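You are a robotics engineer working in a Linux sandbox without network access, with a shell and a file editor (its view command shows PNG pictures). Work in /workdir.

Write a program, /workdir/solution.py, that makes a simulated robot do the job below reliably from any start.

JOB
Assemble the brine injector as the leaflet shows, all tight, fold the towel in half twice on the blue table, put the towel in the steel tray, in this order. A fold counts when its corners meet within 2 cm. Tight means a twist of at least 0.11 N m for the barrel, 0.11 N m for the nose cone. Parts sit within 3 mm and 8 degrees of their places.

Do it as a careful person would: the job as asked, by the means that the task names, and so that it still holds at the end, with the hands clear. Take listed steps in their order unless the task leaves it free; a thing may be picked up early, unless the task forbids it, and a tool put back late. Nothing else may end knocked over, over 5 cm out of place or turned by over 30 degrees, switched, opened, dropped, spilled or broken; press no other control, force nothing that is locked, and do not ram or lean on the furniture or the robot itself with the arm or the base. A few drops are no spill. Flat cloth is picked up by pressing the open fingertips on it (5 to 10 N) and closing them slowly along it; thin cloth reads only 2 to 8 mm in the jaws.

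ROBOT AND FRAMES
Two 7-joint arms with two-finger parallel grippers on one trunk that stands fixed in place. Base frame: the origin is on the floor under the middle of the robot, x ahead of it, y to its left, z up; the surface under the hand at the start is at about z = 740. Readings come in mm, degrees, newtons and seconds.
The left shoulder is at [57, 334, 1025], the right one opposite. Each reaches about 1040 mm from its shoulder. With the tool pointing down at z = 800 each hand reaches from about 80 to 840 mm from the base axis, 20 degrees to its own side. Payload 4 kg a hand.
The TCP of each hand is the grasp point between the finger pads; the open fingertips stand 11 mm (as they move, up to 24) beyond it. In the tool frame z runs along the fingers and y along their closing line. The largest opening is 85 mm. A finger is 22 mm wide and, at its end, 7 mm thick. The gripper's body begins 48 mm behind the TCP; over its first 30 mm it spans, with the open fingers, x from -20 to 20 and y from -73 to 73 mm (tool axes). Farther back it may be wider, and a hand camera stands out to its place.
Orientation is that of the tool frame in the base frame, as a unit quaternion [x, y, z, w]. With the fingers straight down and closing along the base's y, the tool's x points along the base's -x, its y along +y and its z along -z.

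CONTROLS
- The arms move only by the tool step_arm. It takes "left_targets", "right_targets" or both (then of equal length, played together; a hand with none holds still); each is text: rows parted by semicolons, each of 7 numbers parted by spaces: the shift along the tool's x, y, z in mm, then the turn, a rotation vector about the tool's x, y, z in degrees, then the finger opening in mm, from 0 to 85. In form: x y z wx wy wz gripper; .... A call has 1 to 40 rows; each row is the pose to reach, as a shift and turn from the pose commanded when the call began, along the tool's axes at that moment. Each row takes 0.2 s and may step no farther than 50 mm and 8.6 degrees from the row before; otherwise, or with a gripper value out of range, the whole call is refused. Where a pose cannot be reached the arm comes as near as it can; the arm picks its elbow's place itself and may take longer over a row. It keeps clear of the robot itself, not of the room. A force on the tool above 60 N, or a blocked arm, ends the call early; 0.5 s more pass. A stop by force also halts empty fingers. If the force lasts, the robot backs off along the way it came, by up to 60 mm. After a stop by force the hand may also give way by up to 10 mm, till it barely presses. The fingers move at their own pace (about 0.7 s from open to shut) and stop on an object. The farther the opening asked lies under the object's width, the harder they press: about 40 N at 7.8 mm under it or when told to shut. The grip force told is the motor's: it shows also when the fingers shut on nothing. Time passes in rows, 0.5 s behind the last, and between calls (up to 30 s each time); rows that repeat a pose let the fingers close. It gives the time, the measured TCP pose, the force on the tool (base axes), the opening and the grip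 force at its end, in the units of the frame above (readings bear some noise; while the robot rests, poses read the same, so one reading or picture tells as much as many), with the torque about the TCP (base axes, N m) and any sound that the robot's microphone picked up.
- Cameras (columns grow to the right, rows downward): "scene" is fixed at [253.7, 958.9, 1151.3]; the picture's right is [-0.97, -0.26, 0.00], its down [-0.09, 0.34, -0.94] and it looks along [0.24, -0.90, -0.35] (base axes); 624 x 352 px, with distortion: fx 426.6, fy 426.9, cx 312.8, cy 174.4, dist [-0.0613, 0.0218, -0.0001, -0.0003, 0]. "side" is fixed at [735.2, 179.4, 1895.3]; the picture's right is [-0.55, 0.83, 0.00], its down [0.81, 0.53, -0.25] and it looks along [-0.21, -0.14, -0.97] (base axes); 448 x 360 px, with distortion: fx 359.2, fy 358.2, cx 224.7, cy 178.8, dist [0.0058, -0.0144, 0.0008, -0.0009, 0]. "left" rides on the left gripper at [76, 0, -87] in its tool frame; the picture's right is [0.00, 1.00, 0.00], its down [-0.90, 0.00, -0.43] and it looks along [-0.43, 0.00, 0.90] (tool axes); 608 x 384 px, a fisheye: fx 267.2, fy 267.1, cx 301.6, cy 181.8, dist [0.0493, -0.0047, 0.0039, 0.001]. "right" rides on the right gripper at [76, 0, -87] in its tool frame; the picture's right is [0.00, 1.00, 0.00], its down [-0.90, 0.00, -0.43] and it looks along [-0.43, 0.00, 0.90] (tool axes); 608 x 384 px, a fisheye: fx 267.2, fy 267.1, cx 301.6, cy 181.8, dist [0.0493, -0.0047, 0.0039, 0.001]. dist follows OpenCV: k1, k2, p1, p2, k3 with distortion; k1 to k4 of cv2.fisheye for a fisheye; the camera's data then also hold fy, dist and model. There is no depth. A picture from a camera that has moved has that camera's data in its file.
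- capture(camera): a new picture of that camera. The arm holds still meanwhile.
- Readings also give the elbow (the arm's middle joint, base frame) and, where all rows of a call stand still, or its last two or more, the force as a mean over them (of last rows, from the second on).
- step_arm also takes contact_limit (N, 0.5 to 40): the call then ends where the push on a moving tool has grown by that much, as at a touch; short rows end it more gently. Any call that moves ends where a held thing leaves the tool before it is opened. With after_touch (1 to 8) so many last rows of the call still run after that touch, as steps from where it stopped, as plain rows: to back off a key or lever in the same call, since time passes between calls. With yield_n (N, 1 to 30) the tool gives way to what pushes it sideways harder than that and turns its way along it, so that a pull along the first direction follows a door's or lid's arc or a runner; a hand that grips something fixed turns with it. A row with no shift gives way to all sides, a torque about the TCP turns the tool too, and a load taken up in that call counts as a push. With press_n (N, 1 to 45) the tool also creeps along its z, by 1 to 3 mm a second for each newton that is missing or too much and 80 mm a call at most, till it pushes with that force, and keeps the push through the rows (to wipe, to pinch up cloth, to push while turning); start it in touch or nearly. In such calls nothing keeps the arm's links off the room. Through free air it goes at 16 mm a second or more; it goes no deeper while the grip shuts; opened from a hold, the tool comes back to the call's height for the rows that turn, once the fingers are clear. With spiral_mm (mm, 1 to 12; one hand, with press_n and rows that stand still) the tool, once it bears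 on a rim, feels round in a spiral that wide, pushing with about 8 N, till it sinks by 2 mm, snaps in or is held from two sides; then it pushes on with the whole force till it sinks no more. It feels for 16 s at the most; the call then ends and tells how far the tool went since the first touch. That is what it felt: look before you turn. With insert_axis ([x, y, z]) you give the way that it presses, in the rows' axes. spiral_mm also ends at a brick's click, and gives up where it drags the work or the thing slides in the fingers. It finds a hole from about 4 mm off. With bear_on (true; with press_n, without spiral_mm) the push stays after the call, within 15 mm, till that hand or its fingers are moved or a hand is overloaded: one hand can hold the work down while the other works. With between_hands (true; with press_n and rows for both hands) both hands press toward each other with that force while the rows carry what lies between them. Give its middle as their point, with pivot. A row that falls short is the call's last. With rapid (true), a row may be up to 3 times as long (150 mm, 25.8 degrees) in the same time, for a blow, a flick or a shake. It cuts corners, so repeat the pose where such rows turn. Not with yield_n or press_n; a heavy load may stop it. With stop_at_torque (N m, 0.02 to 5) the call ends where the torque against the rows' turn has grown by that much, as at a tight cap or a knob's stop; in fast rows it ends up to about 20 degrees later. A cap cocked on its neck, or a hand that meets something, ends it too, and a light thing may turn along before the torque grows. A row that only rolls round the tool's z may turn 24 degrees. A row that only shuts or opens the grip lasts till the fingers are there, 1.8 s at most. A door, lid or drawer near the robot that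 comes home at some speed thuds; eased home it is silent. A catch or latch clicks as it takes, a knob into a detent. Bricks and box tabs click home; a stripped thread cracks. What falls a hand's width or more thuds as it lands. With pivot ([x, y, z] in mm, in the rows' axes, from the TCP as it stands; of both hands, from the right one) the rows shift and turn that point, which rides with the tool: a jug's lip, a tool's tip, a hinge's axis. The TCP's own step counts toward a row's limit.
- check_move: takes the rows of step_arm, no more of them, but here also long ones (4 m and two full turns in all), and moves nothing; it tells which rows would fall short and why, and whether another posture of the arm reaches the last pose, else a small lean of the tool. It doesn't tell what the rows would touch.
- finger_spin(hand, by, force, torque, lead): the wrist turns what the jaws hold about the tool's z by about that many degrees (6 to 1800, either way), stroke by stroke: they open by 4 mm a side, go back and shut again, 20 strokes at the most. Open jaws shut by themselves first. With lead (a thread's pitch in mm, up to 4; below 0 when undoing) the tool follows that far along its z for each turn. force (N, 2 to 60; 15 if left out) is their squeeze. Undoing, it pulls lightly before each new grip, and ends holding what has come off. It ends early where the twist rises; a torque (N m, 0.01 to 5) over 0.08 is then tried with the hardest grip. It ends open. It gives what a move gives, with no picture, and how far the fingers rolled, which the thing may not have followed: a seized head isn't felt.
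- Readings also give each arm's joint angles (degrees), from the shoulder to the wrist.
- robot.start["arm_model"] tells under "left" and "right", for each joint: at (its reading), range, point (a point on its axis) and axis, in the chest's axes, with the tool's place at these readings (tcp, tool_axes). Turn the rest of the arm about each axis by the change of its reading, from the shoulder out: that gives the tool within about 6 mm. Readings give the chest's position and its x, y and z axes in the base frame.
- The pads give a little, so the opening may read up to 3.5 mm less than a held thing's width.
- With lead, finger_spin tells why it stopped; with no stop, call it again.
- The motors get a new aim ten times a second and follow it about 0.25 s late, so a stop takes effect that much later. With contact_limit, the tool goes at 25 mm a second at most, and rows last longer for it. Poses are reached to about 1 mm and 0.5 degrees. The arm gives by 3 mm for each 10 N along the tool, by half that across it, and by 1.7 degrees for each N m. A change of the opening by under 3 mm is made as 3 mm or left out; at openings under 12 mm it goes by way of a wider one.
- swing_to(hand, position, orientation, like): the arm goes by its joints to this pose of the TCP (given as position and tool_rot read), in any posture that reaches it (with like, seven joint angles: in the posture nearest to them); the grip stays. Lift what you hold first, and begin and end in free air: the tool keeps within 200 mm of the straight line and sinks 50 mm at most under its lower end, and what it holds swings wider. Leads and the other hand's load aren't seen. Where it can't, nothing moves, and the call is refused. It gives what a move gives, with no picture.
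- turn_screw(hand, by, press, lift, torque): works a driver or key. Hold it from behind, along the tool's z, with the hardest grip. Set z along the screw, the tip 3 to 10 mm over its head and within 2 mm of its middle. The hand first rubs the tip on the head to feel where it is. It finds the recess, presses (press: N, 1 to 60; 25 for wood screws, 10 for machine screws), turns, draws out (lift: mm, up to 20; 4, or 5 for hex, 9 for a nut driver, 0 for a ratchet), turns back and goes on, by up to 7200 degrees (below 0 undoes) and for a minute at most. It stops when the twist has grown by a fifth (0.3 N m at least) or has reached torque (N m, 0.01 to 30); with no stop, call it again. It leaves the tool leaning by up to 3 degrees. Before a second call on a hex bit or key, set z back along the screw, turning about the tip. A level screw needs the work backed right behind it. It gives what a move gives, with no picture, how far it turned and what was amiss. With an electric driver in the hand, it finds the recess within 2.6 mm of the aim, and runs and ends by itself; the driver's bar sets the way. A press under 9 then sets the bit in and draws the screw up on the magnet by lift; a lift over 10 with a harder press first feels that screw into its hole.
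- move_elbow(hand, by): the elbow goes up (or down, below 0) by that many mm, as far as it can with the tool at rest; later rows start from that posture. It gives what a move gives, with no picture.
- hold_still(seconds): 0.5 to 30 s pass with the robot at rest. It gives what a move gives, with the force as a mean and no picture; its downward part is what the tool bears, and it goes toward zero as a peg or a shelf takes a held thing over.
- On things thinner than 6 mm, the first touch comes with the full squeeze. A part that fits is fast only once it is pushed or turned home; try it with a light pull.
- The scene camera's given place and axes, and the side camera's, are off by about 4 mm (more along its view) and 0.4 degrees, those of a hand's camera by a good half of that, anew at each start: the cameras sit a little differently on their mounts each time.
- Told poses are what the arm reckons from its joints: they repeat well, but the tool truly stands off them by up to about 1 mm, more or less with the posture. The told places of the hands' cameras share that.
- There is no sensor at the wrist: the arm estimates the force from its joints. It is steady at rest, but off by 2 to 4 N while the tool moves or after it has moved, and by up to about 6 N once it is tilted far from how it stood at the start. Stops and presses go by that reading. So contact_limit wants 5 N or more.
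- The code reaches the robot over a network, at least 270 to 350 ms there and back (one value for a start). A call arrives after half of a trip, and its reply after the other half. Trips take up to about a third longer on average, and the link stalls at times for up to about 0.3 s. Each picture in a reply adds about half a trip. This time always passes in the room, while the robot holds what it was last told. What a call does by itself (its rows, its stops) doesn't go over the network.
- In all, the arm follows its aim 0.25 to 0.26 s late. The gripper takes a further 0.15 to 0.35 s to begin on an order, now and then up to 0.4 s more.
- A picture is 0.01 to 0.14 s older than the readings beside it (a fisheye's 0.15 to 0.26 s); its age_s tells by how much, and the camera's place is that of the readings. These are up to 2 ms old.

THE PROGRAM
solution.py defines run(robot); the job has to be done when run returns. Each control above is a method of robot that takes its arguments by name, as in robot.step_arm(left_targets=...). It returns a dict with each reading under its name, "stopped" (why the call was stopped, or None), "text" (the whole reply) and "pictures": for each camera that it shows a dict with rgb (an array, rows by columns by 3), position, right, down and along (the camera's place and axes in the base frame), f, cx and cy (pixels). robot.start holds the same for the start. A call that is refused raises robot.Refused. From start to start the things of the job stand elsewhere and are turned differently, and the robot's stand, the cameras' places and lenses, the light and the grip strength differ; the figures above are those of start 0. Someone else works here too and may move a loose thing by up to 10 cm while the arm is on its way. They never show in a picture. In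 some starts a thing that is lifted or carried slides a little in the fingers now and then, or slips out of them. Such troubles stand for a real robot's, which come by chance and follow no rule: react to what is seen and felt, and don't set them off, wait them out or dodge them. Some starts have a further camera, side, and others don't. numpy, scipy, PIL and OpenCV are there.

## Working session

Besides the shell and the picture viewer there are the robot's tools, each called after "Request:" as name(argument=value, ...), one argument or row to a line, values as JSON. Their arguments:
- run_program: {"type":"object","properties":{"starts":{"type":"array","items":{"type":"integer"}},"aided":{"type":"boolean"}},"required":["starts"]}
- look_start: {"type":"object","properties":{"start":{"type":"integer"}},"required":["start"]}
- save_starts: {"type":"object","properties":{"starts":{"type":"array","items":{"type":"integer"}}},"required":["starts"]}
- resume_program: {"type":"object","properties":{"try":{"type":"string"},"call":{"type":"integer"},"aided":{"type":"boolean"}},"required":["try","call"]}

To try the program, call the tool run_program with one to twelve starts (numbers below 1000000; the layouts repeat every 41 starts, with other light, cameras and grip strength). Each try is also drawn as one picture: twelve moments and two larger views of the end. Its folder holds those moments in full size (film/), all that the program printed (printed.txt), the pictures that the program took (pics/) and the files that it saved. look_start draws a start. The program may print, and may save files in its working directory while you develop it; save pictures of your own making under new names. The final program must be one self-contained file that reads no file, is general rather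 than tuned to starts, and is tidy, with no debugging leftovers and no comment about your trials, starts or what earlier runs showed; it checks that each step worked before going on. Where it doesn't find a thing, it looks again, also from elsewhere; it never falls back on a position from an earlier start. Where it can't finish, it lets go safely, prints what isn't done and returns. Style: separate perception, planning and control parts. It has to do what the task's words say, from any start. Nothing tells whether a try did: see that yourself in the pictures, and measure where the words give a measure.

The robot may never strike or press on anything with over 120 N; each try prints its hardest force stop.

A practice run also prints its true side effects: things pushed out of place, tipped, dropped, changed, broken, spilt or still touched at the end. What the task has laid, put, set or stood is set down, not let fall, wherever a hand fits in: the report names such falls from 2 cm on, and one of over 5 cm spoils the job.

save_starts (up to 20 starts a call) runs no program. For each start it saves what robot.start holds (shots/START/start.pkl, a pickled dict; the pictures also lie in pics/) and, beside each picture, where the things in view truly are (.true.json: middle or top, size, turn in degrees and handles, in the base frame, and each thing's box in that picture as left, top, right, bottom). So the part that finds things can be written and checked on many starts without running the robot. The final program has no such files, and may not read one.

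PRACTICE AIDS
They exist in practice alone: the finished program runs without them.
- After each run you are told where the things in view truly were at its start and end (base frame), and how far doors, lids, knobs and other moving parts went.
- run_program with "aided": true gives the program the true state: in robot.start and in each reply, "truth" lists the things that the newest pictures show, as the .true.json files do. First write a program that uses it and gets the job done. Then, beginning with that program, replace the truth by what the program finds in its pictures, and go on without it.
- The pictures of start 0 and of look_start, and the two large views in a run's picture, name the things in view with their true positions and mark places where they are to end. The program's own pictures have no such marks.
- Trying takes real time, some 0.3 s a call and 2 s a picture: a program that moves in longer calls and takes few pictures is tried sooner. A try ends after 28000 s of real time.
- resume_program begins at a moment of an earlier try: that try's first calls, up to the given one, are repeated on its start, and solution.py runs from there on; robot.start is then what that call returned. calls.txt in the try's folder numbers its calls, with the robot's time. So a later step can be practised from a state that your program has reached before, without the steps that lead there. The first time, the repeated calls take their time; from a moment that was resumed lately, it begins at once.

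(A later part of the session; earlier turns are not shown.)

```bash
cd /workdir; cat src/h_plan.py
```

```text
# ---------------------------------------------------------------------------
# Planning: room for the arms
# ---------------------------------------------------------------------------

@functools.lru_cache(maxsize=64)
def hand_balls(opening):
    """The hand as rows of (x, y, z, radius) in the tool frame."""
    half, tip = opening / 2, fingertip(opening)
    knuckle = np.linspace((16, -80), (half + 8, tip - 42), 4)
    coupler = np.linspace((half + 25, tip - 47), (57 + opening / 10, -68 - opening / 5), 3)
    side = np.concatenate([
        lattice((-11, -5.5, 0, 5.5, 11), (half, half + 6.8), [tip], [0]),
        lattice((-7.8, -2.6, 2.6, 7.8), [half + 3.4], tip - vec(4, 10, 17, 25, 33), [3.4]),
        lattice((-4, 4), [half + 7], tip - vec(11.5, 19, 27, 35), [5.5]),
        lattice((-6, 6), half + vec(9, 16, 25), [tip - 43], [8]),
        [(x, y, z, 6) for x in (-13, 0, 13) for y, z in knuckle],
        [(x, y, z, 9) for x in (-5, 5) for y, z in coupler],
        [(0, 10, -64, 16), (0, 24, -82, 21), (52, 27, -155, 22)]])
    middle = [(0, 0, -64, 16), (0, 0, -126, 43), (0, 0, -165, 42), (0, 0, -205, 48), (0, 0, -255, 48),
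              (0, 0, -309, 52), (82, 0, -99, 26), (55, 0, -112, 18), (52, 0, -155, 22)]
    return np.concatenate([side, side * [1, -1, 1, 1], middle])


def placed(balls, p, R):
    """The balls at each of several poses."""
    centres = balls[:, :3] @ R.transpose(0, 2, 1) + p[:, None]
    return np.concatenate([centres, np.broadcast_to(balls[:, 3:], centres.shape[:2] + (1,))], -1)


def placed_at(balls, poses):
    return placed(balls, np.array([pose.p for pose in poses]), np.array([pose.R for pose in poses]))


def link_balls(skeleton):
    """Upper arm and forearm as balls, for rows of (shoulder, elbow, wrist)."""
    shares = np.linspace(0.2, 1, 6)[:, None]
    centres = np.concatenate([skeleton[:, [i]] + shares * (skeleton[:, [i + 1]] - skeleton[:, [i]]) for i in (0, 1)], 1)
    return np.concatenate([centres, np.full(centres.shape[:2] + (1,), 58.0)], -1)


def gaps(balls, bodies, limit=50.0):
    """Each ball's distance from the nearest of the bodies, up to a limit."""
    x, y, z, radii = np.ascontiguousarray(balls.reshape(-1, 4).T)
    result, reach = np.full(len(radii), float(limit)), radii + limit
    for body in bodies:
        corners = body.pose @ body.shape.vertices
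        near = np.flatnonzero(z - reach < corners[:, 2].max())
        for values, low, high in zip((x, y), corners.min(0), corners.max(0)):
            near = near[np.abs(values[near] - (low + high) / 2) < (high - low) / 2 + reach[near]]
        if len(near):
            distances = body.distance(np.stack([x[near], y[near], z[near]], -1)) - radii[near]
            result[near] = np.minimum(result[near], distances)
    return result.reshape(balls.shape[:-1])


class Arm:
    """One arm as last read. Its load is a body in the tool frame; its mount corrects the camera's told pose."""

    def __init__(self, start, name):
        self.name, self.kinematics = name, Kinematics(start, name)
        self.opening, self.load, self.mount = 85.0, None, Pose(np.zeros(3))
        self.bound_for = []
        self.read(start)

    def read(self, reply):
        self.pose = Pose(reply[self.name + "_position"], Rotation.from_quat(reply[self.name + "_tool_rot"]).as_matrix())
        self.joints = np.array(reply[self.name + "_joint angles"], float)
        self.force = np.array(reply[self.name + "_ft_force"], float)
        self.width = float(reply[self.name + "_gripper_width"])

    @contextlib.contextmanager
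    def imagined(self, pose, joints, bound_for=()):
        """Let the arm count as standing elsewhere for a while."""
        real, self.pose, self.joints, self.bound_for = (self.pose, self.joints, self.bound_for), pose, joints, bound_for
        try:
            yield
        finally:
            self.pose, self.joints, self.bound_for = real

    def balls(self):
        """The hand and its load in the tool frame."""
        hand = hand_balls(self.width)
        if self.load is None:
            return hand
        points = self.load.pose @ self.load.shape.samples(14)
        return np.concatenate([hand, np.pad(points, ((0, 0), (0, 1)))])

    def bulk(self, poses, joints, opening):
        """The whole arm, coarsely, at each of these poses."""
        side = opening / 2
        hand = np.concatenate([hand_balls(opening)[-8:], lattice([0], (-1, 1), [0], [0]) * (side + 8) + (0, 0, 2, 22),
                               lattice([0], (-1, 1), (-70, -32), [30]) * (1, 28 + side / 3, 1, 1)])
        return np.concatenate([placed_at(hand, poses), link_balls(self.kinematics.forward(joints)[2])], 1)

    def claimed(self):
        """The room that the arm takes up where it is and where it is bound for."""
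        return self.bulk(*zip((self.pose, self.joints), *self.bound_for), self.width).reshape(-1, 4)

    def sweep(self, start, end, step):
        """Tool positions, tool orientations and skeletons on the way through the joints between two (pose, joints)."""
        shares = spaced(0, 1, step / max(np.abs(end[1] - start[1]).max(), 16))[:, None]
        p, R, skeleton = self.kinematics.forward(start[1] + shares * (end[1] - start[1]))
        errors = [rotvec(R[i].T @ stop[0].R) for i, stop in ((0, start), (-1, end))]
        return (p + (1 - shares) * (start[0].p - p[0]) + shares * (end[0].p - p[-1]),
                R @ from_rotvec((1 - shares) * errors[0] + shares * errors[1]), skeleton)


def apart(balls, others):
    """For each row of both, the least distance between two sets of balls."""
    distances = np.linalg.norm(balls[:, :, None, :3] - others[:, None, :, :3], axis=-1)
    return (distances - balls[:, :, None, 3] - others[:, None, :, 3]).min((1, 2))


class Planner:
    """Finds postures and ways for the arms among the things that are known."""

    MARGIN = 28.0

    def __init__(self, arms, things):
        self.arms, self.things = arms, things

    def obstacles(self, *ignoring):
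        return [body for name, body in self.things.items() if name not in ("table top", *ignoring)]

    def room(self, arm, balls, *ignoring):
        """For each placing of the balls, their least distance from the things and from the other arm."""
        coarse = balls[:, (balls[0, :, 3] > 15) | (np.arange(balls.shape[1]) % 9 == 0)]
        return np.min([gaps(balls, self.obstacles(*ignoring)).min(-1),
                       *(apart(coarse, other.claimed()[None]) for other in self.arms if other is not arm)], axis=0)

    def postures(self, arm, poses):
        """For each pose the best posture whose links stay clear, and its cost."""
        joints, cost = arm.kinematics.postures(poses)
        cost = cost + np.abs(joints - arm.joints).max(-1) / 200
        rows, order = np.arange(len(poses)), np.argsort(cost, axis=1)
        best, least = joints[rows, order[:, 0]], np.full(len(poses), np.inf)
        for rank in (0, 3, 6, 10, 15):
            pending = rows[np.isinf(least) & np.isfinite(cost[rows, order[:, rank]])]
            if len(pending):
                tried = joints[pending, order[pending, rank]]
                clear = self.room(arm, link_balls(arm.kinematics.forward(tried)[2])) > 15
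                best[pending[clear]] = tried[clear]
                least[pending[clear]] = cost[pending[clear], order[pending[clear], rank]]
        return best, least

    def posture(self, arm, poses):
        """Joint angles for each of these neighbouring poses, all in one posture with the links clear, and its cost."""
        joints, cost = arm.kinematics.postures(poses)
        cost = np.where(np.abs(np.diff(joints, axis=0)).max((0, 2)) < 60, cost.max(0), np.inf)
        for best in np.argsort(cost)[[0, 3, 6, 10, 15]]:
            if np.isfinite(cost[best]) and gaps(link_balls(arm.kinematics.forward(joints[:, best])[2]), self.obstacles()).min() > 15:
                return joints[:, best], float(cost[best])
        return None, np.inf

    def swing_is_clear(self, arm, start, end):
        """Whether the way through the joints between two (pose, joints) keeps the margin, bar at its ends."""
        p, R, skeleton = arm.sweep(start, end, 4)
        balls = np.concatenate([placed(arm.balls(), p, R), link_balls(skeleton)], 1)
        room = self.room(arm, balls)
        needed = np.full(len(room), self.MARGIN)
        for i in (0, -1):
            moved = np.linalg.norm(balls[:, :-12, :3] - balls[i, :-12, :3], axis=-1).max(1)
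            needed = np.minimum(needed, room[i] - 2 + 0.15 * np.maximum(moved - 25, 0))
        return bool((room >= needed).all())

    def free_stops(self, arm, start, poses):
        """Those of the poses that lie in free air and that the arm can swing to in much the same posture."""
        options, cost = arm.kinematics.postures(poses)
        change = np.abs(options - start[1]).max(-1)
        rows, best = np.arange(len(poses)), (cost + change / 8).argmin(1)
        usable = np.isfinite(cost[rows, best]) & (change[rows, best] < 75) & (self.room(arm, placed_at(arm.balls(), poses)) > 15)
        stops = [(poses[i], options[i, best[i]]) for i in rows[usable]]
        return [stop for stop in stops if self.swing_is_clear(arm, start, stop)]

    def ways_out(self, arm, start):
        """Ways from a (pose, joints) up into free air, as lists of such stops."""
        pose, shoulder = start[0], arm.kinematics.shoulder
        inward = unit((shoulder - pose.p) * [1, 1, 0])
        ways = (Z, Z + 0.6 * inward, Z - pose.R[:, 2] / 2, Z + 1.5 * inward, *(Z + turn(Z, a) @ inward for a in (-55, 55)))
        stops = self.free_stops(arm, start, [pose.shifted(lift * way) for lift in (50, 110, 180, 260) for way in ways])
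        found = [[start]] + [[start, stop] for stop in stops]
        hubs = [Pose(vec(x, share * shoulder[1], z), pose.R) for x, z in ((380, 1170), (480, 1100)) for share in (0.3, 1.2)]
        highest = max(found, key=lambda way: way[-1][0].p[2])
        return found + [highest + [hub] for hub in self.free_stops(arm, highest[-1], hubs)]

    def route(self, arm, goal, posture):
        """Stops (pose, joints) that lead to the goal, or None."""
        start, end = (arm.pose, arm.joints), (goal, posture)
        if self.swing_is_clear(arm, start, end):
            return self.split(arm, start, end)

        def length(pair):
            return sum(40 + norm(b[0].p - a[0].p) for a, b in itertools.pairwise(pair[0] + pair[1][::-1]))

        pairs = sorted(itertools.product(self.ways_out(arm, start), self.ways_out(arm, end)), key=length)
        for up, over in pairs[1:40] + pairs[40::5] + pairs[-12:]:
            if self.swing_is_clear(arm, up[-1], over[-1]):
                return [stop for leg in itertools.pairwise(up + over[::-1]) for stop in self.split(arm, *leg)]
        return None

    def split(self, arm, start, end):
        """Stops along a swing, so that no piece strays far from its straight line."""
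        joints = np.linspace(start[1], end[1], 9)
        p, R, _ = arm.kinematics.forward(joints)
        stray = np.linalg.norm(p - np.linspace(p[0], p[-1], 9), axis=1).max()
        if stray < 150 and p[:, 2].min() > min(p[0, 2], p[-1, 2]) - 35:
            return [end]
        middle = (Pose(p[4], R[4]), joints[4])
        return self.split(arm, start, middle) + self.split(arm, middle, end)

    def rows_for(self, arm, stops):
        """The way through these stops as (pose, joints) a row apart, or None where elbow or wrist have to be led."""
        rows = []
        for start, end in itertools.pairwise([(arm.pose, arm.joints), *stops]):
            p, R, skeleton = arm.sweep(start, end, 2)
            flips = start[1][1] < 0 or start[1][5] * end[1][5] < 200
            if flips or gaps(link_balls(skeleton[::3])[:, :-2], self.obstacles(), 60).min() < 60:
                return None
            poses = [Pose(*pair) for pair in zip(p, R)]
            progress = np.cumsum([0] + [max(a.gap(b) / vec(47, 8.2)) + 1e-6 for a, b in itertools.pairwise(poses)])
            for place in np.interp(spaced(0, progress[-1], 1)[1:], progress, np.arange(len(poses))):
                i = min(int(place), len(poses) - 2)
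                rows.append((poses[i].towards(poses[i + 1], place - i), start[1] + place / (len(poses) - 1) * (end[1] - start[1])))
        return rows

    def rows_for_both(self, goals):
        """Rows that take both arms to their (pose, joints) at the same time, or None."""
        tracks = {}
        for arm, goal in goals.items():
            stops = Planner([arm], self.things).route(arm, *goal)
            tracks[arm] = stops and self.rows_for(arm, stops)
        if not all(tracks.values()):
            return None
        for delays in ((0, 0), (0, 5), (5, 0), (0, 12), (12, 0)):
            rows = {arm: [(arm.pose, arm.joints)] * (1 + delay) + track for delay, (arm, track) in zip(delays, tracks.items())}
            rows = {arm: track + track[-1:] * (max(map(len, rows.values())) - len(track)) for arm, track in rows.items()}
            room = apart(*(arm.bulk(*zip(*track), arm.width) for arm, track in rows.items()))
            if room.min() > min(self.MARGIN, room[0] - 3, room[-1] - 3):
                return {arm: track[1:] for arm, track in rows.items()}
        return None

    def best_of(self, arm, poses, costs=0.0, margin=15.0):
        """The cheapest of these poses that the arm can take, as (pose, joints), or None."""
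        joints, cost = self.postures(arm, poses)
        cost = cost + costs
        usable = np.flatnonzero(np.isfinite(cost))
        if not len(usable):
            return None
        room = self.room(arm, placed_at(arm.balls(), [poses[i] for i in usable]))
        cost = np.where(room > margin, cost[usable] + np.maximum(1 - room / 40, 0), np.inf)
        best = usable[cost.argmin()]
        return (poses[best], joints[best]) if np.isfinite(cost.min()) else None


def viewpoint(target, distance, R, above=8.0):
    """The tool pose, turned as R, whose camera has the target so many degrees above the middle of its picture."""
    return Pose(target - distance * (R @ CAMERA.R @ turn(X, above) @ Z) - R @ CAMERA.p, R)


def unseen(points, pose, bodies):
    """The share of the points that these bodies hide from the camera of a hand at this pose."""
    return hidden(points, pose @ CAMERA.p, bodies).mean()


def through(poses, counts):
    """Poses on the straight lines between these, so many on each."""
    return [a.towards(b, (i + 1) / count) for (a, b), count in zip(itertools.pairwise(poses), counts) for i in range(count)]


def paces(paths, step, turn_by):
    """How many steps each leg takes where several paths are run in the same time."""
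    needs = [[max(a.gap(b) / vec(step, turn_by)) for a, b in itertools.pairwise(path)] for path in paths]
    return np.maximum(np.ceil(np.max(needs, axis=0)), 1).astype(int)
```

```bash
cd /workdir; cat src/h_plan2.py src/i_control.py
```

```text
# ---------------------------------------------------------------------------
# Planning: how to hold a part
# ---------------------------------------------------------------------------

@dataclasses.dataclass(eq=False)
class Hold:
    tool: Pose  # in the part's frame
    width: float
    slant: tuple  # (azimuth, tilt) of the fingers against the part's axis
    backoff: float  # how far the open hand draws back till it is clear of the part
    cost: float


@dataclasses.dataclass
class Access:
    """The hand at a part, where it takes it up or lets it go."""

    hold: Hold
    part: Pose
    opening: float
    cost: float
    joints: np.ndarray = None  # rows: at the part, drawn back, lifted

    @property
    def tool(self):
        return self.part @ self.hold.tool

    @property
    def back(self):
        return self.tool @ Pose(-self.hold.backoff * Z)


def shortfall(value, enough):
    """From 1 at nothing to 0 at enough."""
    return np.maximum(1 - value / enough, 0) ** 2


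@functools.cache
def holds_of(part):
    """The ways in which the pads get a fair hold of a part."""
    holds = {}
    tilts = (0, 12, 24, 35, 45, 55, 70, 90, 110, 135)[:8 if part.either_way_up else 10]
    for grip in part.grips:
        tip, line = fingertip(grip.width), lattice([0], [grip.wing], spaced(grip.low, grip.high, 0.5))
        azimuths = (90, 270) if grip.wing else range(0, 360, 30) if part.wings else (0,)
        spots = lattice(np.linspace(grip.high, grip.low, 5), (0, -7, 7), (2, 3.5, 5, 8, 12, 18))
        for slant in itertools.product(azimuths, {sign * tilt for tilt in tilts for sign in (1, -1)}):
            R = down(*slant)
            for height, aside, depth in spots:
                tool = Pose(vec(0, grip.wing, height) - R @ vec(aside, 0, tip - depth), R)
                local = tool.inverse() @ line
                touched = local[(np.abs(local[:, 0]) < 10) & (local[:, 2] < tip - 1) & (local[:, 2] > tip - 35)]
                key = (grip, slant, *np.rint(tool.p @ R / min(1.5, (grip.high - grip.low) / 7)))
                if len(touched) < 7 or key in holds:
                    continue
                x, _, z = touched.mean(0)
                cost = (3 * shortfall(len(touched) / 2, 12) + shortfall(len(touched) / 2, 26) + (x / 8) ** 2
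                        + max(tip - z - 16, 0) / 4 + abs(slant[1]) / 40 + 4 * (grip is not part.grips[0]))
                backoff = np.clip(tip - (tool.inverse() @ part.shape.vertices)[:, 2].min() + 25, 45, 95)
                holds[key] = Hold(tool, grip.width, slant, backoff, cost)
        for key in [key for key in holds if key[0] is grip]:
            balls = placed_at(hand_balls(grip.width + 2), [holds[key].tool])[0]
            if (part.shape.distance(balls[:, :3]) - balls[:, 3] * np.where(balls[:, 3] > 5, 1.15, 1)).min() < 0.5:
                del holds[key]
    return list(holds.values())


def end_holds_of(part):
    """Holds from end to end, which are good only for putting a lying part elsewhere."""
    length, R = part.shape.height, down(0, 90) @ turn(Z, 90)
    return [Hold(Pose(part.shape.middle - R @ vec(aside, 0, fingertip(length) - depth), R), length, (), 55, 8 - depth / 2 + abs(aside) / 4)
            for aside in range(-8, 9, 2) for depth in (2, 4) if length < 72]


def likenesses(part, pose, either_way=True):
    """The poses in which a part looks the same; the first has its y level."""
    if part.wings:
        return [pose @ Pose(np.zeros(3), turn(Z, spin)) for spin in (0, 180)]
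    poses = [pose] + [pose @ Pose(part.shape.height * Z, turn(Y, 180))] * (part.either_way_up and either_way)
    return [one @ Pose(np.zeros(3), turn(Z, bearing(one.R[2]) + spin)) for one in poses for spin in range(0, 360, 15)]


class Station:
    """One end of a transfer: the poses a part may have there, and how far it is lifted from them."""

    LEVELS = ("table", "board")

    def __init__(self, planner, arm, part, poses, lift=40.0, costs=0.0):
        self.planner, self.arm, self.part, self.poses, self.lift = planner, arm, part, poses, lift
        self.costs = np.zeros(len(poses)) + costs
        self.p, self.R = np.array([pose.p for pose in poses]), np.array([pose.R for pose in poses])
        self.guesses = {}

    def guess(self, holds):
        """For each hold and pose a first guess of the cost, from the arm's reach and the table alone."""
        fresh = {hold.slant: hold for hold in sorted(holds, key=lambda hold: -hold.cost) if hold.slant not in self.guesses}
        for slant, hold in fresh.items():
            tools = [pose @ hold.tool for pose in self.poses]
            spans = np.array([norm(t.p - self.arm.kinematics.hand * t.R[:, 2] - self.arm.kinematics.shoulder) for t in tools])
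            usable = np.flatnonzero((spans < 760) & (self.R[:, 2] @ hold.tool.R[:, 2] < 0.3))
            cost = np.full(len(tools), np.inf)
            if len(usable):
                cost[usable] = np.minimum(self.arm.kinematics.postures([tools[i] for i in usable])[1].min(1), 8)
            self.guesses[slant] = cost + self.costs + self.skew(self.R @ hold.tool.R)
        lowest = [self.p[:, 2] + ((hold.tool @ hand_balls(hold.width)[:, :3]) @ self.R[:, 2].T - hand_balls(hold.width)[:, 3:]).min(0)
                  for hold in holds]
        return np.where(np.array(lowest) > TABLE_Z + 1, [self.guesses[hold.slant] for hold in holds], np.inf)

    @staticmethod
    def skew(R):
        """What it costs that the fingers don't close on a level line."""
        return (R[:, 2, 1] / 0.25) ** 2

    def crowding(self, opening, p, R, shifts):
        """What it costs that the hand comes near things, at these poses and shifted from them."""
        balls = hand_balls(opening) + np.outer(hand_balls(opening)[:, 3] > 20, (0, 0, 0, 7))
        balls = np.concatenate([placed(balls, p + shift, R) for shift in shifts], 1)
        levels = gaps(balls, [self.planner.things[name] for name in self.LEVELS], 6).min(1)
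        others = gaps(balls, self.planner.obstacles(*self.LEVELS, "towel", self.part.name), 8).min(1)
        towel = gaps(balls, [self.planner.things["towel"]], 10).min(1)
        cost = 2 * shortfall(levels, 6) + 4 * shortfall(others, 8) + np.minimum(1 - towel / 10, 2)
        return np.where((levels > 1) & (others > 1.2), cost, np.inf)

    def best(self, hold, guesses):
        """The cheapest access with this hold, or None."""
        rows = np.argsort(guesses)[:min(np.isfinite(guesses).sum(), 48)]
        p, R = self.p[rows] + self.R[rows] @ hold.tool.p, self.R[rows] @ hold.tool.R
        cost = self.crowding(hold.width, p, R, [rise * Z for rise in (0, min(15, self.lift), self.lift / 2, self.lift)])
        rows, p, R, cost = (values[np.isfinite(cost)] for values in (rows, p, R, cost))
        if not len(rows):
            return None
        back = [-way * R[:, :, 2] for way in (0, 10, 22, hold.backoff)]
        openings = np.minimum(hold.width + vec(13, 6), 85)
        spread = np.array([self.crowding(opening, p, R, back) + extra for opening, extra in zip(openings, (0, 1.5))])
        cost = cost + spread.min(0) + self.skew(R)
        for i in np.argsort(cost + guesses[rows])[:4]:
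            access = Access(hold, self.poses[rows[i]], openings[spread[:, i].argmin()], cost[i] + self.costs[rows[i]])
            if np.isfinite(cost[i]):
                access.joints, strain = self.planner.posture(self.arm, [access.tool, access.back, access.tool.shifted(self.lift * Z)])
                if np.isfinite(strain):
                    return dataclasses.replace(access, cost=access.cost + strain)
        return None


def plan_transfer(holds, stations, patience=40):
    """The cheapest accesses to the stations that share one hold, or None."""
    guesses = [station.guess(holds) for station in stations]
    bounds = np.array([hold.cost for hold in holds]) + sum(guess.min(1) for guess in guesses)
    best, least = None, np.inf
    for i in np.argsort(bounds):
        patience -= best is not None
        if bounds[i] >= least - 0.2 or not patience:
            break
        accesses = []
        for station, guess in zip(stations, guesses):
            if None not in accesses:
                accesses.append(station.best(holds[i], guess[i]))
        cost = np.inf if None in accesses else holds[i].cost + sum(access.cost for access in accesses)
        if cost < least:
            best, least = accesses, cost
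    return best, least


def matched(part, old, new):
    """Of the poses in which the part looks as at the new one, that nearest to the old."""
    if part.wings:
        return min(likenesses(part, new), key=lambda pose: old.gap(pose)[1])
    axis = new.R[:, 2] * (np.sign(new.R[:, 2] @ old.R[:, 2]) if part.either_way_up else 1)
    R = align(old.R[:, 2], axis) @ old.R
    return Pose(new @ part.shape.middle - R @ part.shape.middle, R)


def seat_pose(part, stand):
    return stand.pose @ Pose(vec(part.place, 0, part.seat))


def seat_station(planner, arm, part):
    pose = seat_pose(part, planner.things["stand"]).shifted(part.slide * Z)
    return Station(planner, arm, part, likenesses(part, pose, False), part.entry - part.seat - part.slide + 35)


def pick_station(planner, arm, part, pose):
    return Station(planner, arm, part, likenesses(part, pose))


def free_spot(things, part):
    """A place on the table with room round it and in easy reach."""
    spots = things["stand"].pose @ lattice(range(-260, 61, 15), range(-230, 331, 15), [8])
    others = [body for name, body in things.items() if name not in ("table", "table top", part.name)]
    room = gaps(np.pad(spots, ((0, 0), (0, 1))), others, 150) - part.shape.extent
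    rim = (TABLE_TOP.vertices.max(0) - np.abs(things["table top"].pose.inverse() @ spots))[:, :2].min(1) - part.shape.extent
    cost = 12 * shortfall(room, 65) + 12 * shortfall(rim, 55) + np.linalg.norm((spots - vec(490, 280, 0))[:, :2] / (90, 200), axis=1)
    return spots[cost.argmin()]


def rest_station(planner, arm, part):
    """Ways to set a part down in a free place, at the cost of getting it from there on to its seat."""
    spot, seat, poses, costs = free_spot(planner.things, part), seat_station(planner, arm, part), [], []
    lies = [(np.eye(3), 2.0 * (part.shape.height > 45))]
    lies += [(turn(Z, yaw) @ turn(Y, 90), 6.0 * part.wings) for yaw in range(0, 180 if part.either_way_up else 360, 45)]
    for R, risk in lies:
        pick = pick_station(planner, arm, part, resting(part, spot, R, TABLE_Z))
        poses += pick.poses
        costs += [risk + min(plan_transfer(holds_of(part), [pick, seat], 8)[1], 30)] * len(pick.poses)
    return Station(planner, arm, part, poses, costs=costs)


@dataclasses.dataclass
class Transfer:
    part: Part
    pick: Access
    place: Access
    kind: str  # "seat", "aside", or "push" with the fingers shut


def plan_push(planner, arm, part):
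    """Pushing a part along with the shut fingers, out of a tight spot to where it can be taken, or None."""
    body, options = planner.things[part.name], []
    station, points = pick_station(planner, arm, part, body.pose), body.pose @ part.shape.samples(6)
    shut, floor = Hold(Pose(np.zeros(3)), 0.0, (), 70, 0), level_under(body.middle, planner.things)
    for angle, length in itertools.product(range(0, 360, 30), (25, 42)):
        way = planner.things["stand"].pose.R @ heading(angle)
        track = np.pad(points + np.linspace(0, length, 8)[:, None, None] * way, ((0, 0), (0, 0), (0, 1)))
        rubbing = -gaps(track + (0, 0, 2, 0), planner.obstacles(part.name, "towel"), 0).min()
        behind = vec(*body.middle[:2], floor + 3.5) - (((body.middle - points) @ way).max() + 13) * way
        tools = [Pose(behind + aside * np.cross(Z, way), down(bearing(way) + yaw)) @ Pose(-fingertip(0) * Z)
                 for aside in range(-10, 11) for yaw in (90, 270)]
        shifts = [*np.outer((15, 40, 70), Z), *np.outer(np.linspace(0, length + 5, 8), way), (length + 5) * way + 40 * Z]
        costs = station.crowding(0.0, np.array([t.p for t in tools]), np.array([t.R for t in tools]), shifts)
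        shift = length * way
        options += [(cost + rubbing + norm((t.p - behind)[:2]) / 5 + length / 20, t, shift) for cost, t in zip(costs, tools) if rubbing < 7]
    tried = []
    for cost, tool, shift in sorted(options, key=lambda option: option[0]):
        joints, _ = planner.posture(arm, [tool, tool.shifted(70 * Z), tool.shifted(shift)]) if cost < np.inf else (None, 0)
        if joints is not None and not any(shift is other for other in tried):
            tried.append(shift)
            moved, hold = body.pose.shifted(shift), dataclasses.replace(shut, tool=body.pose.inverse() @ tool)
            if plan_transfer(holds_of(part) + end_holds_of(part), [pick_station(planner, arm, part, moved)], 1)[0]:
                return Transfer(part, Access(hold, body.pose, 0.0, cost, joints), Access(hold, moved, 0.0, cost, joints), "push")
    return None


def plan_step(planner, arm, part, loose, final):
    """The next transfer towards getting a part on to its seat (final) or just elsewhere, or None.

    It may be a detour by a free place, the removal of a loose neighbour that is in the way, or a push."""
    def pick(subject):
        return pick_station(planner, arm, subject, planner.things[subject.name].pose)

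    def detour(subject):
        return plan_transfer(holds_of(subject) + end_holds_of(subject), [pick(subject), rest_station(planner, arm, subject)])

    def distance(other):
        return planner.things[other.name].distance(planner.things[part.name].pose @ part.shape.vertices).min()

    direct, cost = plan_transfer(holds_of(part), [pick(part), seat_station(planner, arm, part)]) if final else (None, np.inf)
    aside, total = detour(part) if cost > 9 else (None, np.inf)
    if direct or aside:
        return Transfer(part, *aside, "aside") if total + 2 < cost else Transfer(part, *direct, "seat")
    for other in sorted((other for other in loose if other is not part and other.name in planner.things), key=distance):
        aside = distance(other) < 25 and detour(other)[0]
        if aside:
            return Transfer(other, *aside, "aside")
    return plan_push(planner, arm, part)


# ---------------------------------------------------------------------------
# Control: moves and pictures
# ---------------------------------------------------------------------------

class Trouble(Exception):
    """A step did not go as planned."""


class Rig:
    """The robot, with its two arms and what is known of the things round it."""

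    def __init__(self, robot):
        self.robot, self.reply = robot, robot.start
        self.left, self.right = self.arms = Arm(robot.start, "left"), Arm(robot.start, "right")
        self.things = {"table": TABLE}
        self.planner = Planner(self.arms, self.things)
        self.table_colours = {}

    def call(self, control, **arguments):
        try:
            self.reply = getattr(self.robot, control)(**arguments)
        except self.robot.Refused as refusal:
            raise Trouble(f"{control} was refused: {refusal}") from None
        for arm in self.arms:
            arm.read(self.reply)
        return self.reply["stopped"]

    def view(self, arm, picture):
        view = View(picture, self.table_colours.get(arm.name))
        self.table_colours.setdefault(arm.name, view.table_colour)
        view.pose = view.pose @ arm.mount
        view.hiding = [Body(hand_shape(a.width), a.pose) for a in self.arms]
        return view

    def look(self, arm):
        return self.view(arm, self.robot.capture(camera=arm.name)["pictures"][arm.name])

    @staticmethod
    def rows(arm, track):
        steps = [(arm.pose.inverse() @ pose, opening) for pose, opening in track]
        return "; ".join(" ".join(f"{value:.2f}" for value in (*step.p, *rotvec(step.R), opening)) for step, opening in steps)

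    def play(self, tracks, **options):
        """Run rows of (pose, opening), given for each arm that moves. Returns why they were stopped, or None."""
        for first in range(0, len(next(iter(tracks.values()))), 40):
            targets = {}
            for arm, track in tracks.items():
                targets[arm.name + "_targets"] = self.rows(arm, track[first:first + 40])
                arm.opening = track[first:first + 40][-1][1]
            stopped = self.call("step_arm", **targets, **options)
            if stopped:
                return stopped
        return None

    def in_reach(self, tracks):
        targets = {arm.name + "_targets": self.rows(arm, track[::-math.ceil(len(track) / 40)][::-1]) for arm, track in tracks.items()}
        try:
            text = self.robot.check_move(**targets)["text"]
        except self.robot.Refused:
            return False
        return "every row is in reach" in text and "fall short" not in text

    def glide(self, ways, openings):
        """Run each arm through its rows of (pose, joints), if they are in reach; tells whether it was done."""
        tracks = {arm: [(pose, openings.get(arm) or arm.opening) for pose, _ in way + way[-1:]] for arm, way in ways.items()}
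        if not self.in_reach(tracks):
            return False
        stopped = self.play(tracks)
        if stopped:
            raise Trouble(f"an arm was stopped on its way: {stopped}")
        return all(max(arm.pose.gap(way[-1][0])) < 5 for arm, way in ways.items())

    def follow(self, paths, step=35.0, rest=1, **options):
        """Move each arm on straight lines through the poses of its path, all in the same time."""
        paths = {arm: [arm.pose, *path] for arm, path in paths.items()}
        counts = paces(paths.values(), step, 7.5)
        return self.play({arm: [(pose, arm.opening) for pose in through(path, counts) + path[-1:] * rest]
                          for arm, path in paths.items()}, **options)

    def line(self, arm, *path, **options):
        return self.follow({arm: path}, **options)

    def shift(self, arm, shift, **options):
        return self.line(arm, arm.pose.shifted(shift), **options)

    def feel(self, arm, goal, step=1.5, limit=6.0):
        """Move slowly towards the goal; tells whether something was touched on the way."""
        return bool(self.line(arm, goal, step=step, rest=0, contact_limit=limit))

    def set_opening(self, arm, opening, pace=85.0):
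        count = max(1, math.ceil(abs(opening - arm.opening) / pace))
        self.play({arm: [(arm.pose, value) for value in np.linspace(arm.opening, opening, count + 1)[1:]]})

    def travel(self, arm, goal, posture=None, opening=None):
        """Go through free air to a pose, round whatever is known to stand in the way."""
        if posture is None:
            joints, cost = self.planner.postures(arm, [goal])
            if np.isinf(cost[0]):
                raise Trouble(f"the {arm.name} arm does not reach {goal.p.round()}")
            posture = joints[0]
        stops = self.planner.route(arm, goal, posture)
        if stops is None:
            raise Trouble(f"the {arm.name} arm has no clear way to {goal.p.round()}")
        rows, opening, before = self.planner.rows_for(arm, stops), arm.opening if opening is None else opening, arm.pose
        if rows and self.glide({arm: rows}, {arm: opening}):
            return
        for pose, joints in stops if arm.pose is before else self.planner.route(arm, goal, posture) or stops[-1:]:
            if max(arm.pose.gap(pose)) > 0.3 and self.call(
                    "swing_to", hand=arm.name, position=pose.p.tolist(), like=joints.tolist(),
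                    orientation=Rotation.from_matrix(pose.R).as_quat().tolist()):
                raise Trouble(f"the {arm.name} arm was stopped on its way: {self.reply['stopped']}")
        if abs(opening - arm.opening) > 2:
            self.set_opening(arm, opening)

    def travel_both(self, goals, openings):
        """Take both arms to their (pose, joints): at once where they can, else in an order that leaves each a way."""
        rows = self.planner.rows_for_both(goals)
        if rows and self.glide(rows, openings):
            return
        for first, second in itertools.permutations(self.arms):
            if self.planner.route(first, *goals[first]):
                with first.imagined(*goals[first]):
                    possible = self.planner.route(second, *goals[second])
                if possible:
                    for arm in (first, second):
                        self.travel(arm, *goals[arm], openings.get(arm))
                    return
        raise Trouble("the arms are in each other's way")

    def other(self, arm):
        return self.right if arm is self.left else self.left

    def lead(self, arm, goal, opening, places, ahead=()):
        """Take an arm to its (pose, joints) while the other goes to one of its places, clear of the stops ahead too.

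        The places are given by a function that returns poses and their costs."""
        other = self.other(arm)
        with arm.imagined(*goal, ahead):
            place = self.planner.best_of(other, *places(), 25)
        if place is None:
            raise Trouble(f"there is no place for the {other.name} arm")
        self.travel_both({arm: goal, other: place}, {arm: opening})

    def choice(self, arm, poses, costs=0.0):
        """The cheapest of these poses as (pose, joints), wherever the other arm is now."""
        goal = Planner([arm], self.things).best_of(arm, poses, costs)
        if goal is None:
            raise Trouble(f"the {arm.name} arm has no pose near {poses[0].p.round()}")
        return goal

    def travel_to_best(self, arm, poses, costs=0.0, margin=15.0, opening=None):
        """Go to the cheapest of these poses that there is a way to."""
        costs = np.zeros(len(poses)) + costs
        for _ in range(4):
            best = self.planner.best_of(arm, poses, costs, margin)
            if best is None:
                break
            if self.planner.route(arm, *best):
                return self.travel(arm, *best, opening)
            costs[[max(best[0].gap(pose)) < 35 for pose in poses]] = np.inf
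        raise Trouble(f"the {arm.name} arm has no way to {poses[0].p.round()}")
```

```bash
cd /workdir; cat src/l_towel.py; cat exp/e5.py
```

```text
# ---------------------------------------------------------------------------
# Control: the towel
# ---------------------------------------------------------------------------

class TowelWork:
    """Spreads, folds and stows the towel, all by one means: pinch it up, let it hang, and draw it out flat."""

    PINCHES = {0: (40, 7), 1: (40, 9), 2: (40, 9)}  # opening and press, by the number of folds made

    def __init__(self, rig):
        self.rig, self.floor = rig, Floor(rig.things)
        self.spot = rig.things["towel"].pose.p
        self.folds, self.spine, self.wary, self.long = 0, X, True, 0

    def run(self):
        rig, chance = self.rig, np.random.default_rng(0)
        for attempt in range(14):
            outline = self.inspect()
            if self.folds and not outline.shows_folds(self.folds):
                self.folds = 0
            if self.folds == 2:
                self.find_tray(outline.view)
                options = stowings(rig.things["tray"], outline, self.spine)
            elif self.folds == 1:
                options = second_folds(self.floor, outline, self.spine)
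            else:
                options = first_folds(self.floor, outline) + spreadings(self.floor, outline)
            for option in options:
                option.cost += max(attempt - 3 - self.folds, 0) * chance.random()
            done = self.handle(options, outline)
            if done and self.folds == 2:
                return self.inspect()
            self.folds += bool(done and done.folding)
        raise Trouble("the towel could not be folded")

    def find_tray(self, view):
        pass

    def aside(self, arm):
        """Places for an idle arm, out of the way and out of the picture."""
        side, yaw = arm.kinematics.outward, bearing(-arm.pose.R[:, 0] + arm.pose.R[:, 2])
        places = lattice((-90, -170), (350, 420), (1060, 1110), range(-90, 91, 30))
        poses = [Pose(vec(np.clip(self.spot[0], 420, 560) + dx, self.spot[1] + side * dy, z), down(yaw + dyaw)) for dx, dy, z, dyaw in places]
        return poses, np.abs(places - places[3]) @ vec(1, 1, 1, 1) / 150

    def inspect(self):
        """The towel's outline, seen from above."""
        rig = self.rig
        for distance in (350 if self.folds else 440, 440, 490, 540):
            angles = lattice(range(0, 360, 15), (-10, 0, 10, -25))
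            poses = [viewpoint(self.spot, distance, down(bearing(self.spine) + 90 + yaw, pitch), 15) for yaw, pitch in angles]
            costs = np.abs(angles[:, 1] + 10) / 10 + np.abs(wrap(angles[:, 0], 90)) / 10 + np.abs(wrap(angles[:, 0], 180)) / 90 * self.long
            goal = rig.choice(rig.right, poses, costs)
            rig.lead(rig.right, goal, 85, lambda: self.aside(rig.left))
            outline = Outline(rig.look(rig.right), rig.things, self.spot)
            if outline.area:
                rig.things["towel"] = outline.body(45)
                shift, self.spot = norm(rig.things["towel"].pose.p - self.spot), rig.things["towel"].pose.p
                if shift < 90 or outline.free.mean() > 0.95:
                    return outline
        raise Trouble("the towel is not to be seen")

    def handle(self, options, outline):
        """Carry out the best of these options; returns it if the cloth was held to the end."""
        rig, (opening, press) = self.rig, self.PINCHES[self.folds]
        option, courses = plan_handling(rig.planner, options, opening)
        if courses is None:
            raise Trouble("the hands can't get at the towel")
        stages, arms = option.stages, [course.arm for course in courses]
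        if len(courses) == 2:
            rig.travel_both({c.arm: (c.poses[0], c.joints[0]) for c in courses}, dict.fromkeys(arms, opening))
        else:
            stops = list(zip(courses[0].way, courses[0].joints))
            rig.lead(arms[0], stops[0], opening, lambda: self.aside(rig.other(arms[0])), stops[::3])
        if self.wary and (outline.likeness_near(stages[0][-1].point, rig.look(arms[-1])) or 1) < 0.45:
            self.wary = False
            return None
        self.wary = True
        rig.follow({c.arm: [c.poses[1].shifted(9 * Z)] for c in courses}, step=15, rest=0)
        widths = [opening] * 8 + [*np.linspace(opening, 0, 8)[1:], 0]
        rig.play({c.arm: [(c.poses[1].shifted(9 * Z), width) for width in widths] for c in courses}, press_n=press)
        held = self.draw(courses, slice(2, 3), 12) and self.draw(courses, slice(3, 5), 25) and self.draw(courses, slice(5, -1), 18)
        if held:
            self.spot = vec(*np.mean([nip.point for nip in (*stages[-2], *stages[-1])], axis=0)[:2], TABLE_Z)
            self.spine, self.long = stages[-1][0].outward, 3 * (len(arms) == 1)
        else:
            rig.follow({arm: [arm.pose.shifted((TABLE_Z + 45 - arm.pose.p[2]) * Z)] for arm in arms}, step=20, contact_limit=8)
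        rig.play({arm: [(arm.pose, width) for width in (16, 32)] for arm in arms})
        rig.follow({arm: [arm.pose @ Pose(-55 * Z)] for arm in arms}, step=12)
        return option if held else None

    def draw(self, courses, stages, step):
        """Run through some stages; tells whether each hand still has the cloth."""
        stopped = self.rig.follow({course.arm: course.poses[stages] for course in courses}, step=step)
        return not stopped and min(course.arm.width for course in courses) > 0.9
BEARER = dict(zip(PARTS, ['stand', 'plunger', 'plunger', 'plunger', 'plunger', 'piston', 'barrel', 'nose cone', 'needle', 'stand']))
def tb(n):
    t = TRUTH[n]; return '%s t%d y%d z%s' % (t['centre'], t['tilt'], t['yaw'], t['foot_top_z'])
def truth_scene(rig):
    T = TRUTH; th = rig.things; t = np.array(T['blue table']['top'])
    th['table top'] = Body(TABLE_TOP, Pose(t)); th['stand'] = Body(STAND, Pose(t + [-50, 245, 0]), colour='white')
    b = T['drying board']; th['board'] = Body(BOARD, on_table(*b['centre'][:2], b['yaw'] + 90))
    th['towel'] = Body(Shape(Box((-130, -130, 0), (130, 130, 70))), on_table(*T['towel']['centre'][:2]))
    for n in PART:
        if n in T: th[n] = true_body(n)
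def opening_scene(robot):
    robot = Spy(robot); rig = robot.rig = Rig(robot); L, R = rig.arms
    V = [rig.view(a, robot.start['pictures'][a.name]) for a in rig.arms]
    table, _ = locate_table(V)
    rig.things['lid'] = Body(Shape(Box((0, -600, 0), (340, 500, 265))), table)
    TAG[0] = 'over'
    for i, (arm, y) in enumerate(((L, 330), (R, -170))):
        poses = [Pose(vec(table.p[0] + dx, table.p[1] + y, 1065), down(yaw, pitch)) for dx in (-30, -80, -130, -200) for yaw in (160, 180, 200) for pitch in (-20, -30)]
        rig.travel_to_best(arm, poses, np.arange(len(poses)) / 12)
        V.append(rig.look(arm))
        arm.mount = camera_mount(V[i::2], arm.width)
        for v in V[i::2]: v.pose = v.pose @ arm.mount
    del rig.things['lid']
    rig.things.update({n: b for n, (b, sc) in find_furniture(V).items()})
    return robot, rig
def close_look(rig, arm, body, avoid=None):
    C = [(yaw, pitch, d) for yaw in range(0, 360, 20) for pitch in (0, -20, 20, -40, -60) for d in (170, 210)]
    poses = [viewpoint(body.middle, d, down(yaw, pitch), 4) for yaw, pitch, d in C]
    pts = body.pose @ body.shape.samples(15); obst = [b for n, b in rig.things.items() if b is not body and n not in ('table', 'table top', 'board')]
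    obst = [b for b in obst if norm(b.middle - body.middle) < 120 + b.shape.extent]
    cost = np.array([(d - 170) / 40 + 6 * unseen(pts[::max(1, len(pts) // 12)], P, obst) + (0 if avoid is None else abs(angle_between(P @ CAMERA.p - body.middle, avoid @ CAMERA.p - body.middle) - 45) / 12 + avoid.gap(P)[1] / 60) for P, (yaw, pitch, d) in zip(poses, C)])
    rig.travel_to_best(arm, poses, cost)
    return rig.look(arm)
def park(rig):
    S = rig.things['stand'].pose
    rig.travel_to_best(rig.right, [Pose(S @ vec(x, -300, 210), down(yaw, -65)) for x in (-60, -120) for yaw in (-75, -90, -105, -120)])
def take(rig, part, station):
    L = rig.left; th = rig.things
    def plan():
        best, c = plan_transfer(holds_of(part), [pick_station(rig.planner, L, part, th[part.name].pose), station()])
        if best is None: raise Trouble('no plan')
        log('plan', part.name, best[0].hold.slant, 'cost %.1f' % c, 'hold', best[0].hold.tool.p, 'open', best[0].opening, best[1].opening, 'place z', best[1].tool.R[:, 2], 'y', best[1].tool.R[:, 1])
        return best
    TAG[0] = part.name + ' look'
    pick, place = plan()
    views = [close_look(rig, L, th[part.name], pick.back)]
    for attempt in range(4):
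        if norm(true_body(part.name).middle - th[part.name].middle) > 10:
            log('MOVED'); th[part.name] = true_body(part.name); pick, place = plan(); views = [close_look(rig, L, th[part.name], pick.back)]
        rig.travel(L, pick.back, pick.joints[1])
        if abs(L.opening - pick.opening) > 2: rig.set_opening(L, pick.opening)
        views.append(rig.look(L))
        if norm(true_body(part.name).middle - th[part.name].middle) > 10: continue
        body, score = recognise(part, views[-2:], th[part.name].middle, th, 12)
        log('seen', body.middle, body.axis, 'score %.2f' % score, 'truth', tb(part.name))
        new = matched(part, pick.part, body.pose); gap = pick.part.gap(new)
        th[part.name] = body
        if gap[0] < 3.5 and gap[1] < 7: pick.part = new; break
        pick, place = plan()
    TAG[0] = part.name + ' pick'
    rig.line(L, pick.back)
    rig.line(L, pick.tool @ Pose(-8 * Z), step=5, rest=0, contact_limit=8)
    rig.feel(L, pick.tool, 1.0)
    rig.line(L, pick.tool)
    rig.set_opening(L, 0)
    L.load = part.at(L.pose.inverse() @ pick.part); del th[part.name]
    rig.line(L, L.pose.shifted(40 * Z), step=8)
    if abs(L.width - pick.hold.width) > 4: raise Trouble('width %.1f' % L.width)
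    return place
def helper_in(rig, target):
    L, R = rig.arms
    C = [(yaw, pitch, d) for yaw in range(-150, -29, 15) for pitch in (-85, -72, -60) for d in (235, 275, 320)]
    poses = [viewpoint(target, d, down(yaw, pitch), 15) for yaw, pitch, d in C]
    pts = np.concatenate([L.pose @ L.load.pose @ L.load.shape.samples(15)[::3], target + 4 * Lathe.CIRCLE[::6]])
    obst = [Body(hand_shape(L.width), L.pose), rig.things['stand'], rig.things['leaflet']]
    own = (L.pose @ CAMERA.p - target) * [1, 1, 0]
    cost = np.array([(d - 235) / 50 + (pitch + 85) / 30 + 6 * unseen(pts, P, obst) + 1.5 * (unit((P.p - target) * [1, 1, 0]) @ unit(own)) ** 2 for P, (yaw, pitch, d) in zip(poses, C)])
    rig.travel_to_best(R, poses, cost, 25)
def carry_in(rig, part, place):
    L, R = rig.arms; th = rig.things; S = th['stand']
    rise = part.entry - part.seat - part.slide
    want = place.part.shifted((rise + 8) * Z)
    rig.travel(L, want.shifted(27 * Z) @ L.load.pose.inverse(), place.joints[2])
    rig.line(L, want @ L.load.pose.inverse(), step=10)
    TAG[0] = part.name + ' align'
    L.bound_for = [(place.tool, place.joints[0]), (place.back, place.joints[1])]
    helper_in(rig, want.p); L.bound_for = []
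    for it in range(3):
        views = [rig.look(L), rig.look(R)]
        held, target, sup, _ = line_up(part, part.at(L.pose @ L.load.pose, frame=L.pose), BEARER[part], views, th)
        d = held.pose.inverse() @ (L.pose @ L.load.pose)
        L.load = part.at(L.pose.inverse() @ held.pose)
        top = target.pose @ (vec(part.place, 0, part.entry) if BEARER[part] == 'stand' else target.shape.height * Z)
        goal = Pose(top + 6 * Z, want.R)
        log('align', 'held', held.middle, held.axis, 'change', d.p, rotvec(d.R), 'top', top, target.axis, 'off', (goal.p - held.pose.p), 'sup', np.round(sup, 2).tolist(), 'truth', tb(part.name))
        off = held.pose.gap(goal)
        rig.line(L, goal @ L.load.pose.inverse(), step=4, rest=2)
        if norm((goal.p - held.pose.p)[:2]) < 0.4 and off[1] < 1: break
    return top
def insert(rig, part, place, top):
    L, R = rig.arms; th = rig.things; S = th['stand']
    def bottom(): return (L.pose @ L.load.pose).p[2] - TABLE_Z
    def to(z, **kw):
        r = rig.feel(L, L.pose.shifted((z - bottom()) * Z), **kw); log('   bottom at %.1f' % bottom()); return r
    TAG[0] = part.name + ' insert'
    stop = to(part.entry - 5, step=1.0)
    if stop: rig.look(R); rig.look(L)
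    if not stop and bottom() > part.seat + part.slide + 12: stop = to(part.seat + part.slide + 8, step=4, limit=7)
    if not stop: stop = to(part.seat + part.slide - (0 if part.slide > 10 else 6 + part.slide), step=1.0)
    if part.joint == 'push' or (stop and bottom() > part.seat + part.slide + 12):
        for lim in (10, 10, 10) if part.joint == 'push' else (6,):
            to(bottom() - 14, step=0.6, limit=lim); rig.call('hold_still', seconds=0.5)
    rig.look(R); log('in', tb(part.name))
    if L.force[2] > 8: rig.shift(L, 0.25 * (L.force[2] - 3) * Z, step=2)
    rig.set_opening(L, place.opening, 4)
    rig.line(L, L.pose @ Pose(-place.hold.backoff * Z), step=10)
    L.load = None
    TAG[0] = part.name + ' done'
    rig.look(R); rig.look(L); log('DONE', part.name, tb(part.name))
    th[part.name] = true_body(part.name)
def screw(rig, part):
    L, R = rig.arms; th = rig.things
    park(rig)
    holds = [h for h in holds_of(part) if h.slant[1] == 0 and abs(h.tool.p[0]) < 1]
    pose = Pose(th[part.name].middle - part.shape.middle)
    (a,), c = plan_transfer(holds, [Station(rig.planner, L, part, likenesses(part, pose, False), 10)])
    log('screw hold', a.hold.tool.p, a.opening)
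    rig.travel(L, a.back, a.joints[1]); rig.set_opening(L, a.opening)
    rig.line(L, a.tool, step=4, contact_limit=6)
    TAG[0] = part.name + ' screw'
    for i in range(5):
        rig.call('finger_spin', hand='left', by=720, force=15, torque=0.16, lead=2); log('SPIN', rig.reply['text'][-50:], L.joints)
        rig.look(R); log(tb(part.name))
        if 'twist' in rig.reply['text'] and i > 0: break
    rig.line(L, L.pose.shifted(45 * Z), step=10)
    rig.look(R); log('SCREWED', part.name, tb(part.name)); th[part.name] = true_body(part.name)
def run(robot):
    robot, rig = opening_scene(robot); L, R = rig.arms; th = rig.things
    try:
        for n in PART:
            if n in TRUTH: th[n] = true_body(n)
        th['towel'] = Body(Shape(Box((-130, -130, 0), (130, 130, 70))), on_table(*TRUTH['towel']['centre'][:2]))
        park(rig); TAG[0] = 'stand'; V = []
        for yaw in (230, 130):
            rig.travel_to_best(L, [viewpoint(th['stand'].pose @ vec(-10, 0, 35), d, down(yaw + dy, pitch)) for d in (215, 240) for dy in (-15, 0, 15) for pitch in (0, -15, 15)]); V.append(rig.look(L))
        th['stand'], sup = refine(th['stand'], V, (5, 5, 1.5, 0, 0, 2), [th[n] for n in PART if n in th], (5, 3, 2, 1.5)); log('stand', th['stand'].pose.p, bearing(th['stand'].pose.R[:, 0]), sup)
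        for n in PART:
            if n in TRUTH: th[n] = true_body(n)
        spots = [vec(x, y, 770) for x in range(400, 620, 20) for y in range(100, 560, 20)]
        spot = max(spots, key=lambda p: min(b.distance(p[None])[0] for n, b in th.items() if n not in ('table', 'table top')))
        rig.travel_to_best(L, [Pose(spot + 30 * Z, down(yaw)) for yaw in range(0, 360, 30)])
        for w in (40, 14):
            rig.set_opening(L, w); rig.line(L, Pose(spot * [1, 1, 0] + (745 + fingertip(w)) * Z, L.pose.R), step=8)
            rig.feel(L, L.pose.shifted(-12 * Z), 0.4); rig.call('hold_still', seconds=0.5); log('TOUCH', w, L.width, 'tip z', L.pose.p[2] - fingertip(L.width), L.force)
            rig.shift(L, 30 * Z, step=10)
        for part in PARTS:
            log('=====', part.name)
            place = take(rig, part, lambda: seat_station(rig.planner, L, part))
            top = carry_in(rig, part, place)
            insert(rig, part, place, top)
            if part.joint == 'screw': screw(rig, part)
            park(rig)
    except Exception:
        log('FAIL', traceback.format_exc())
```

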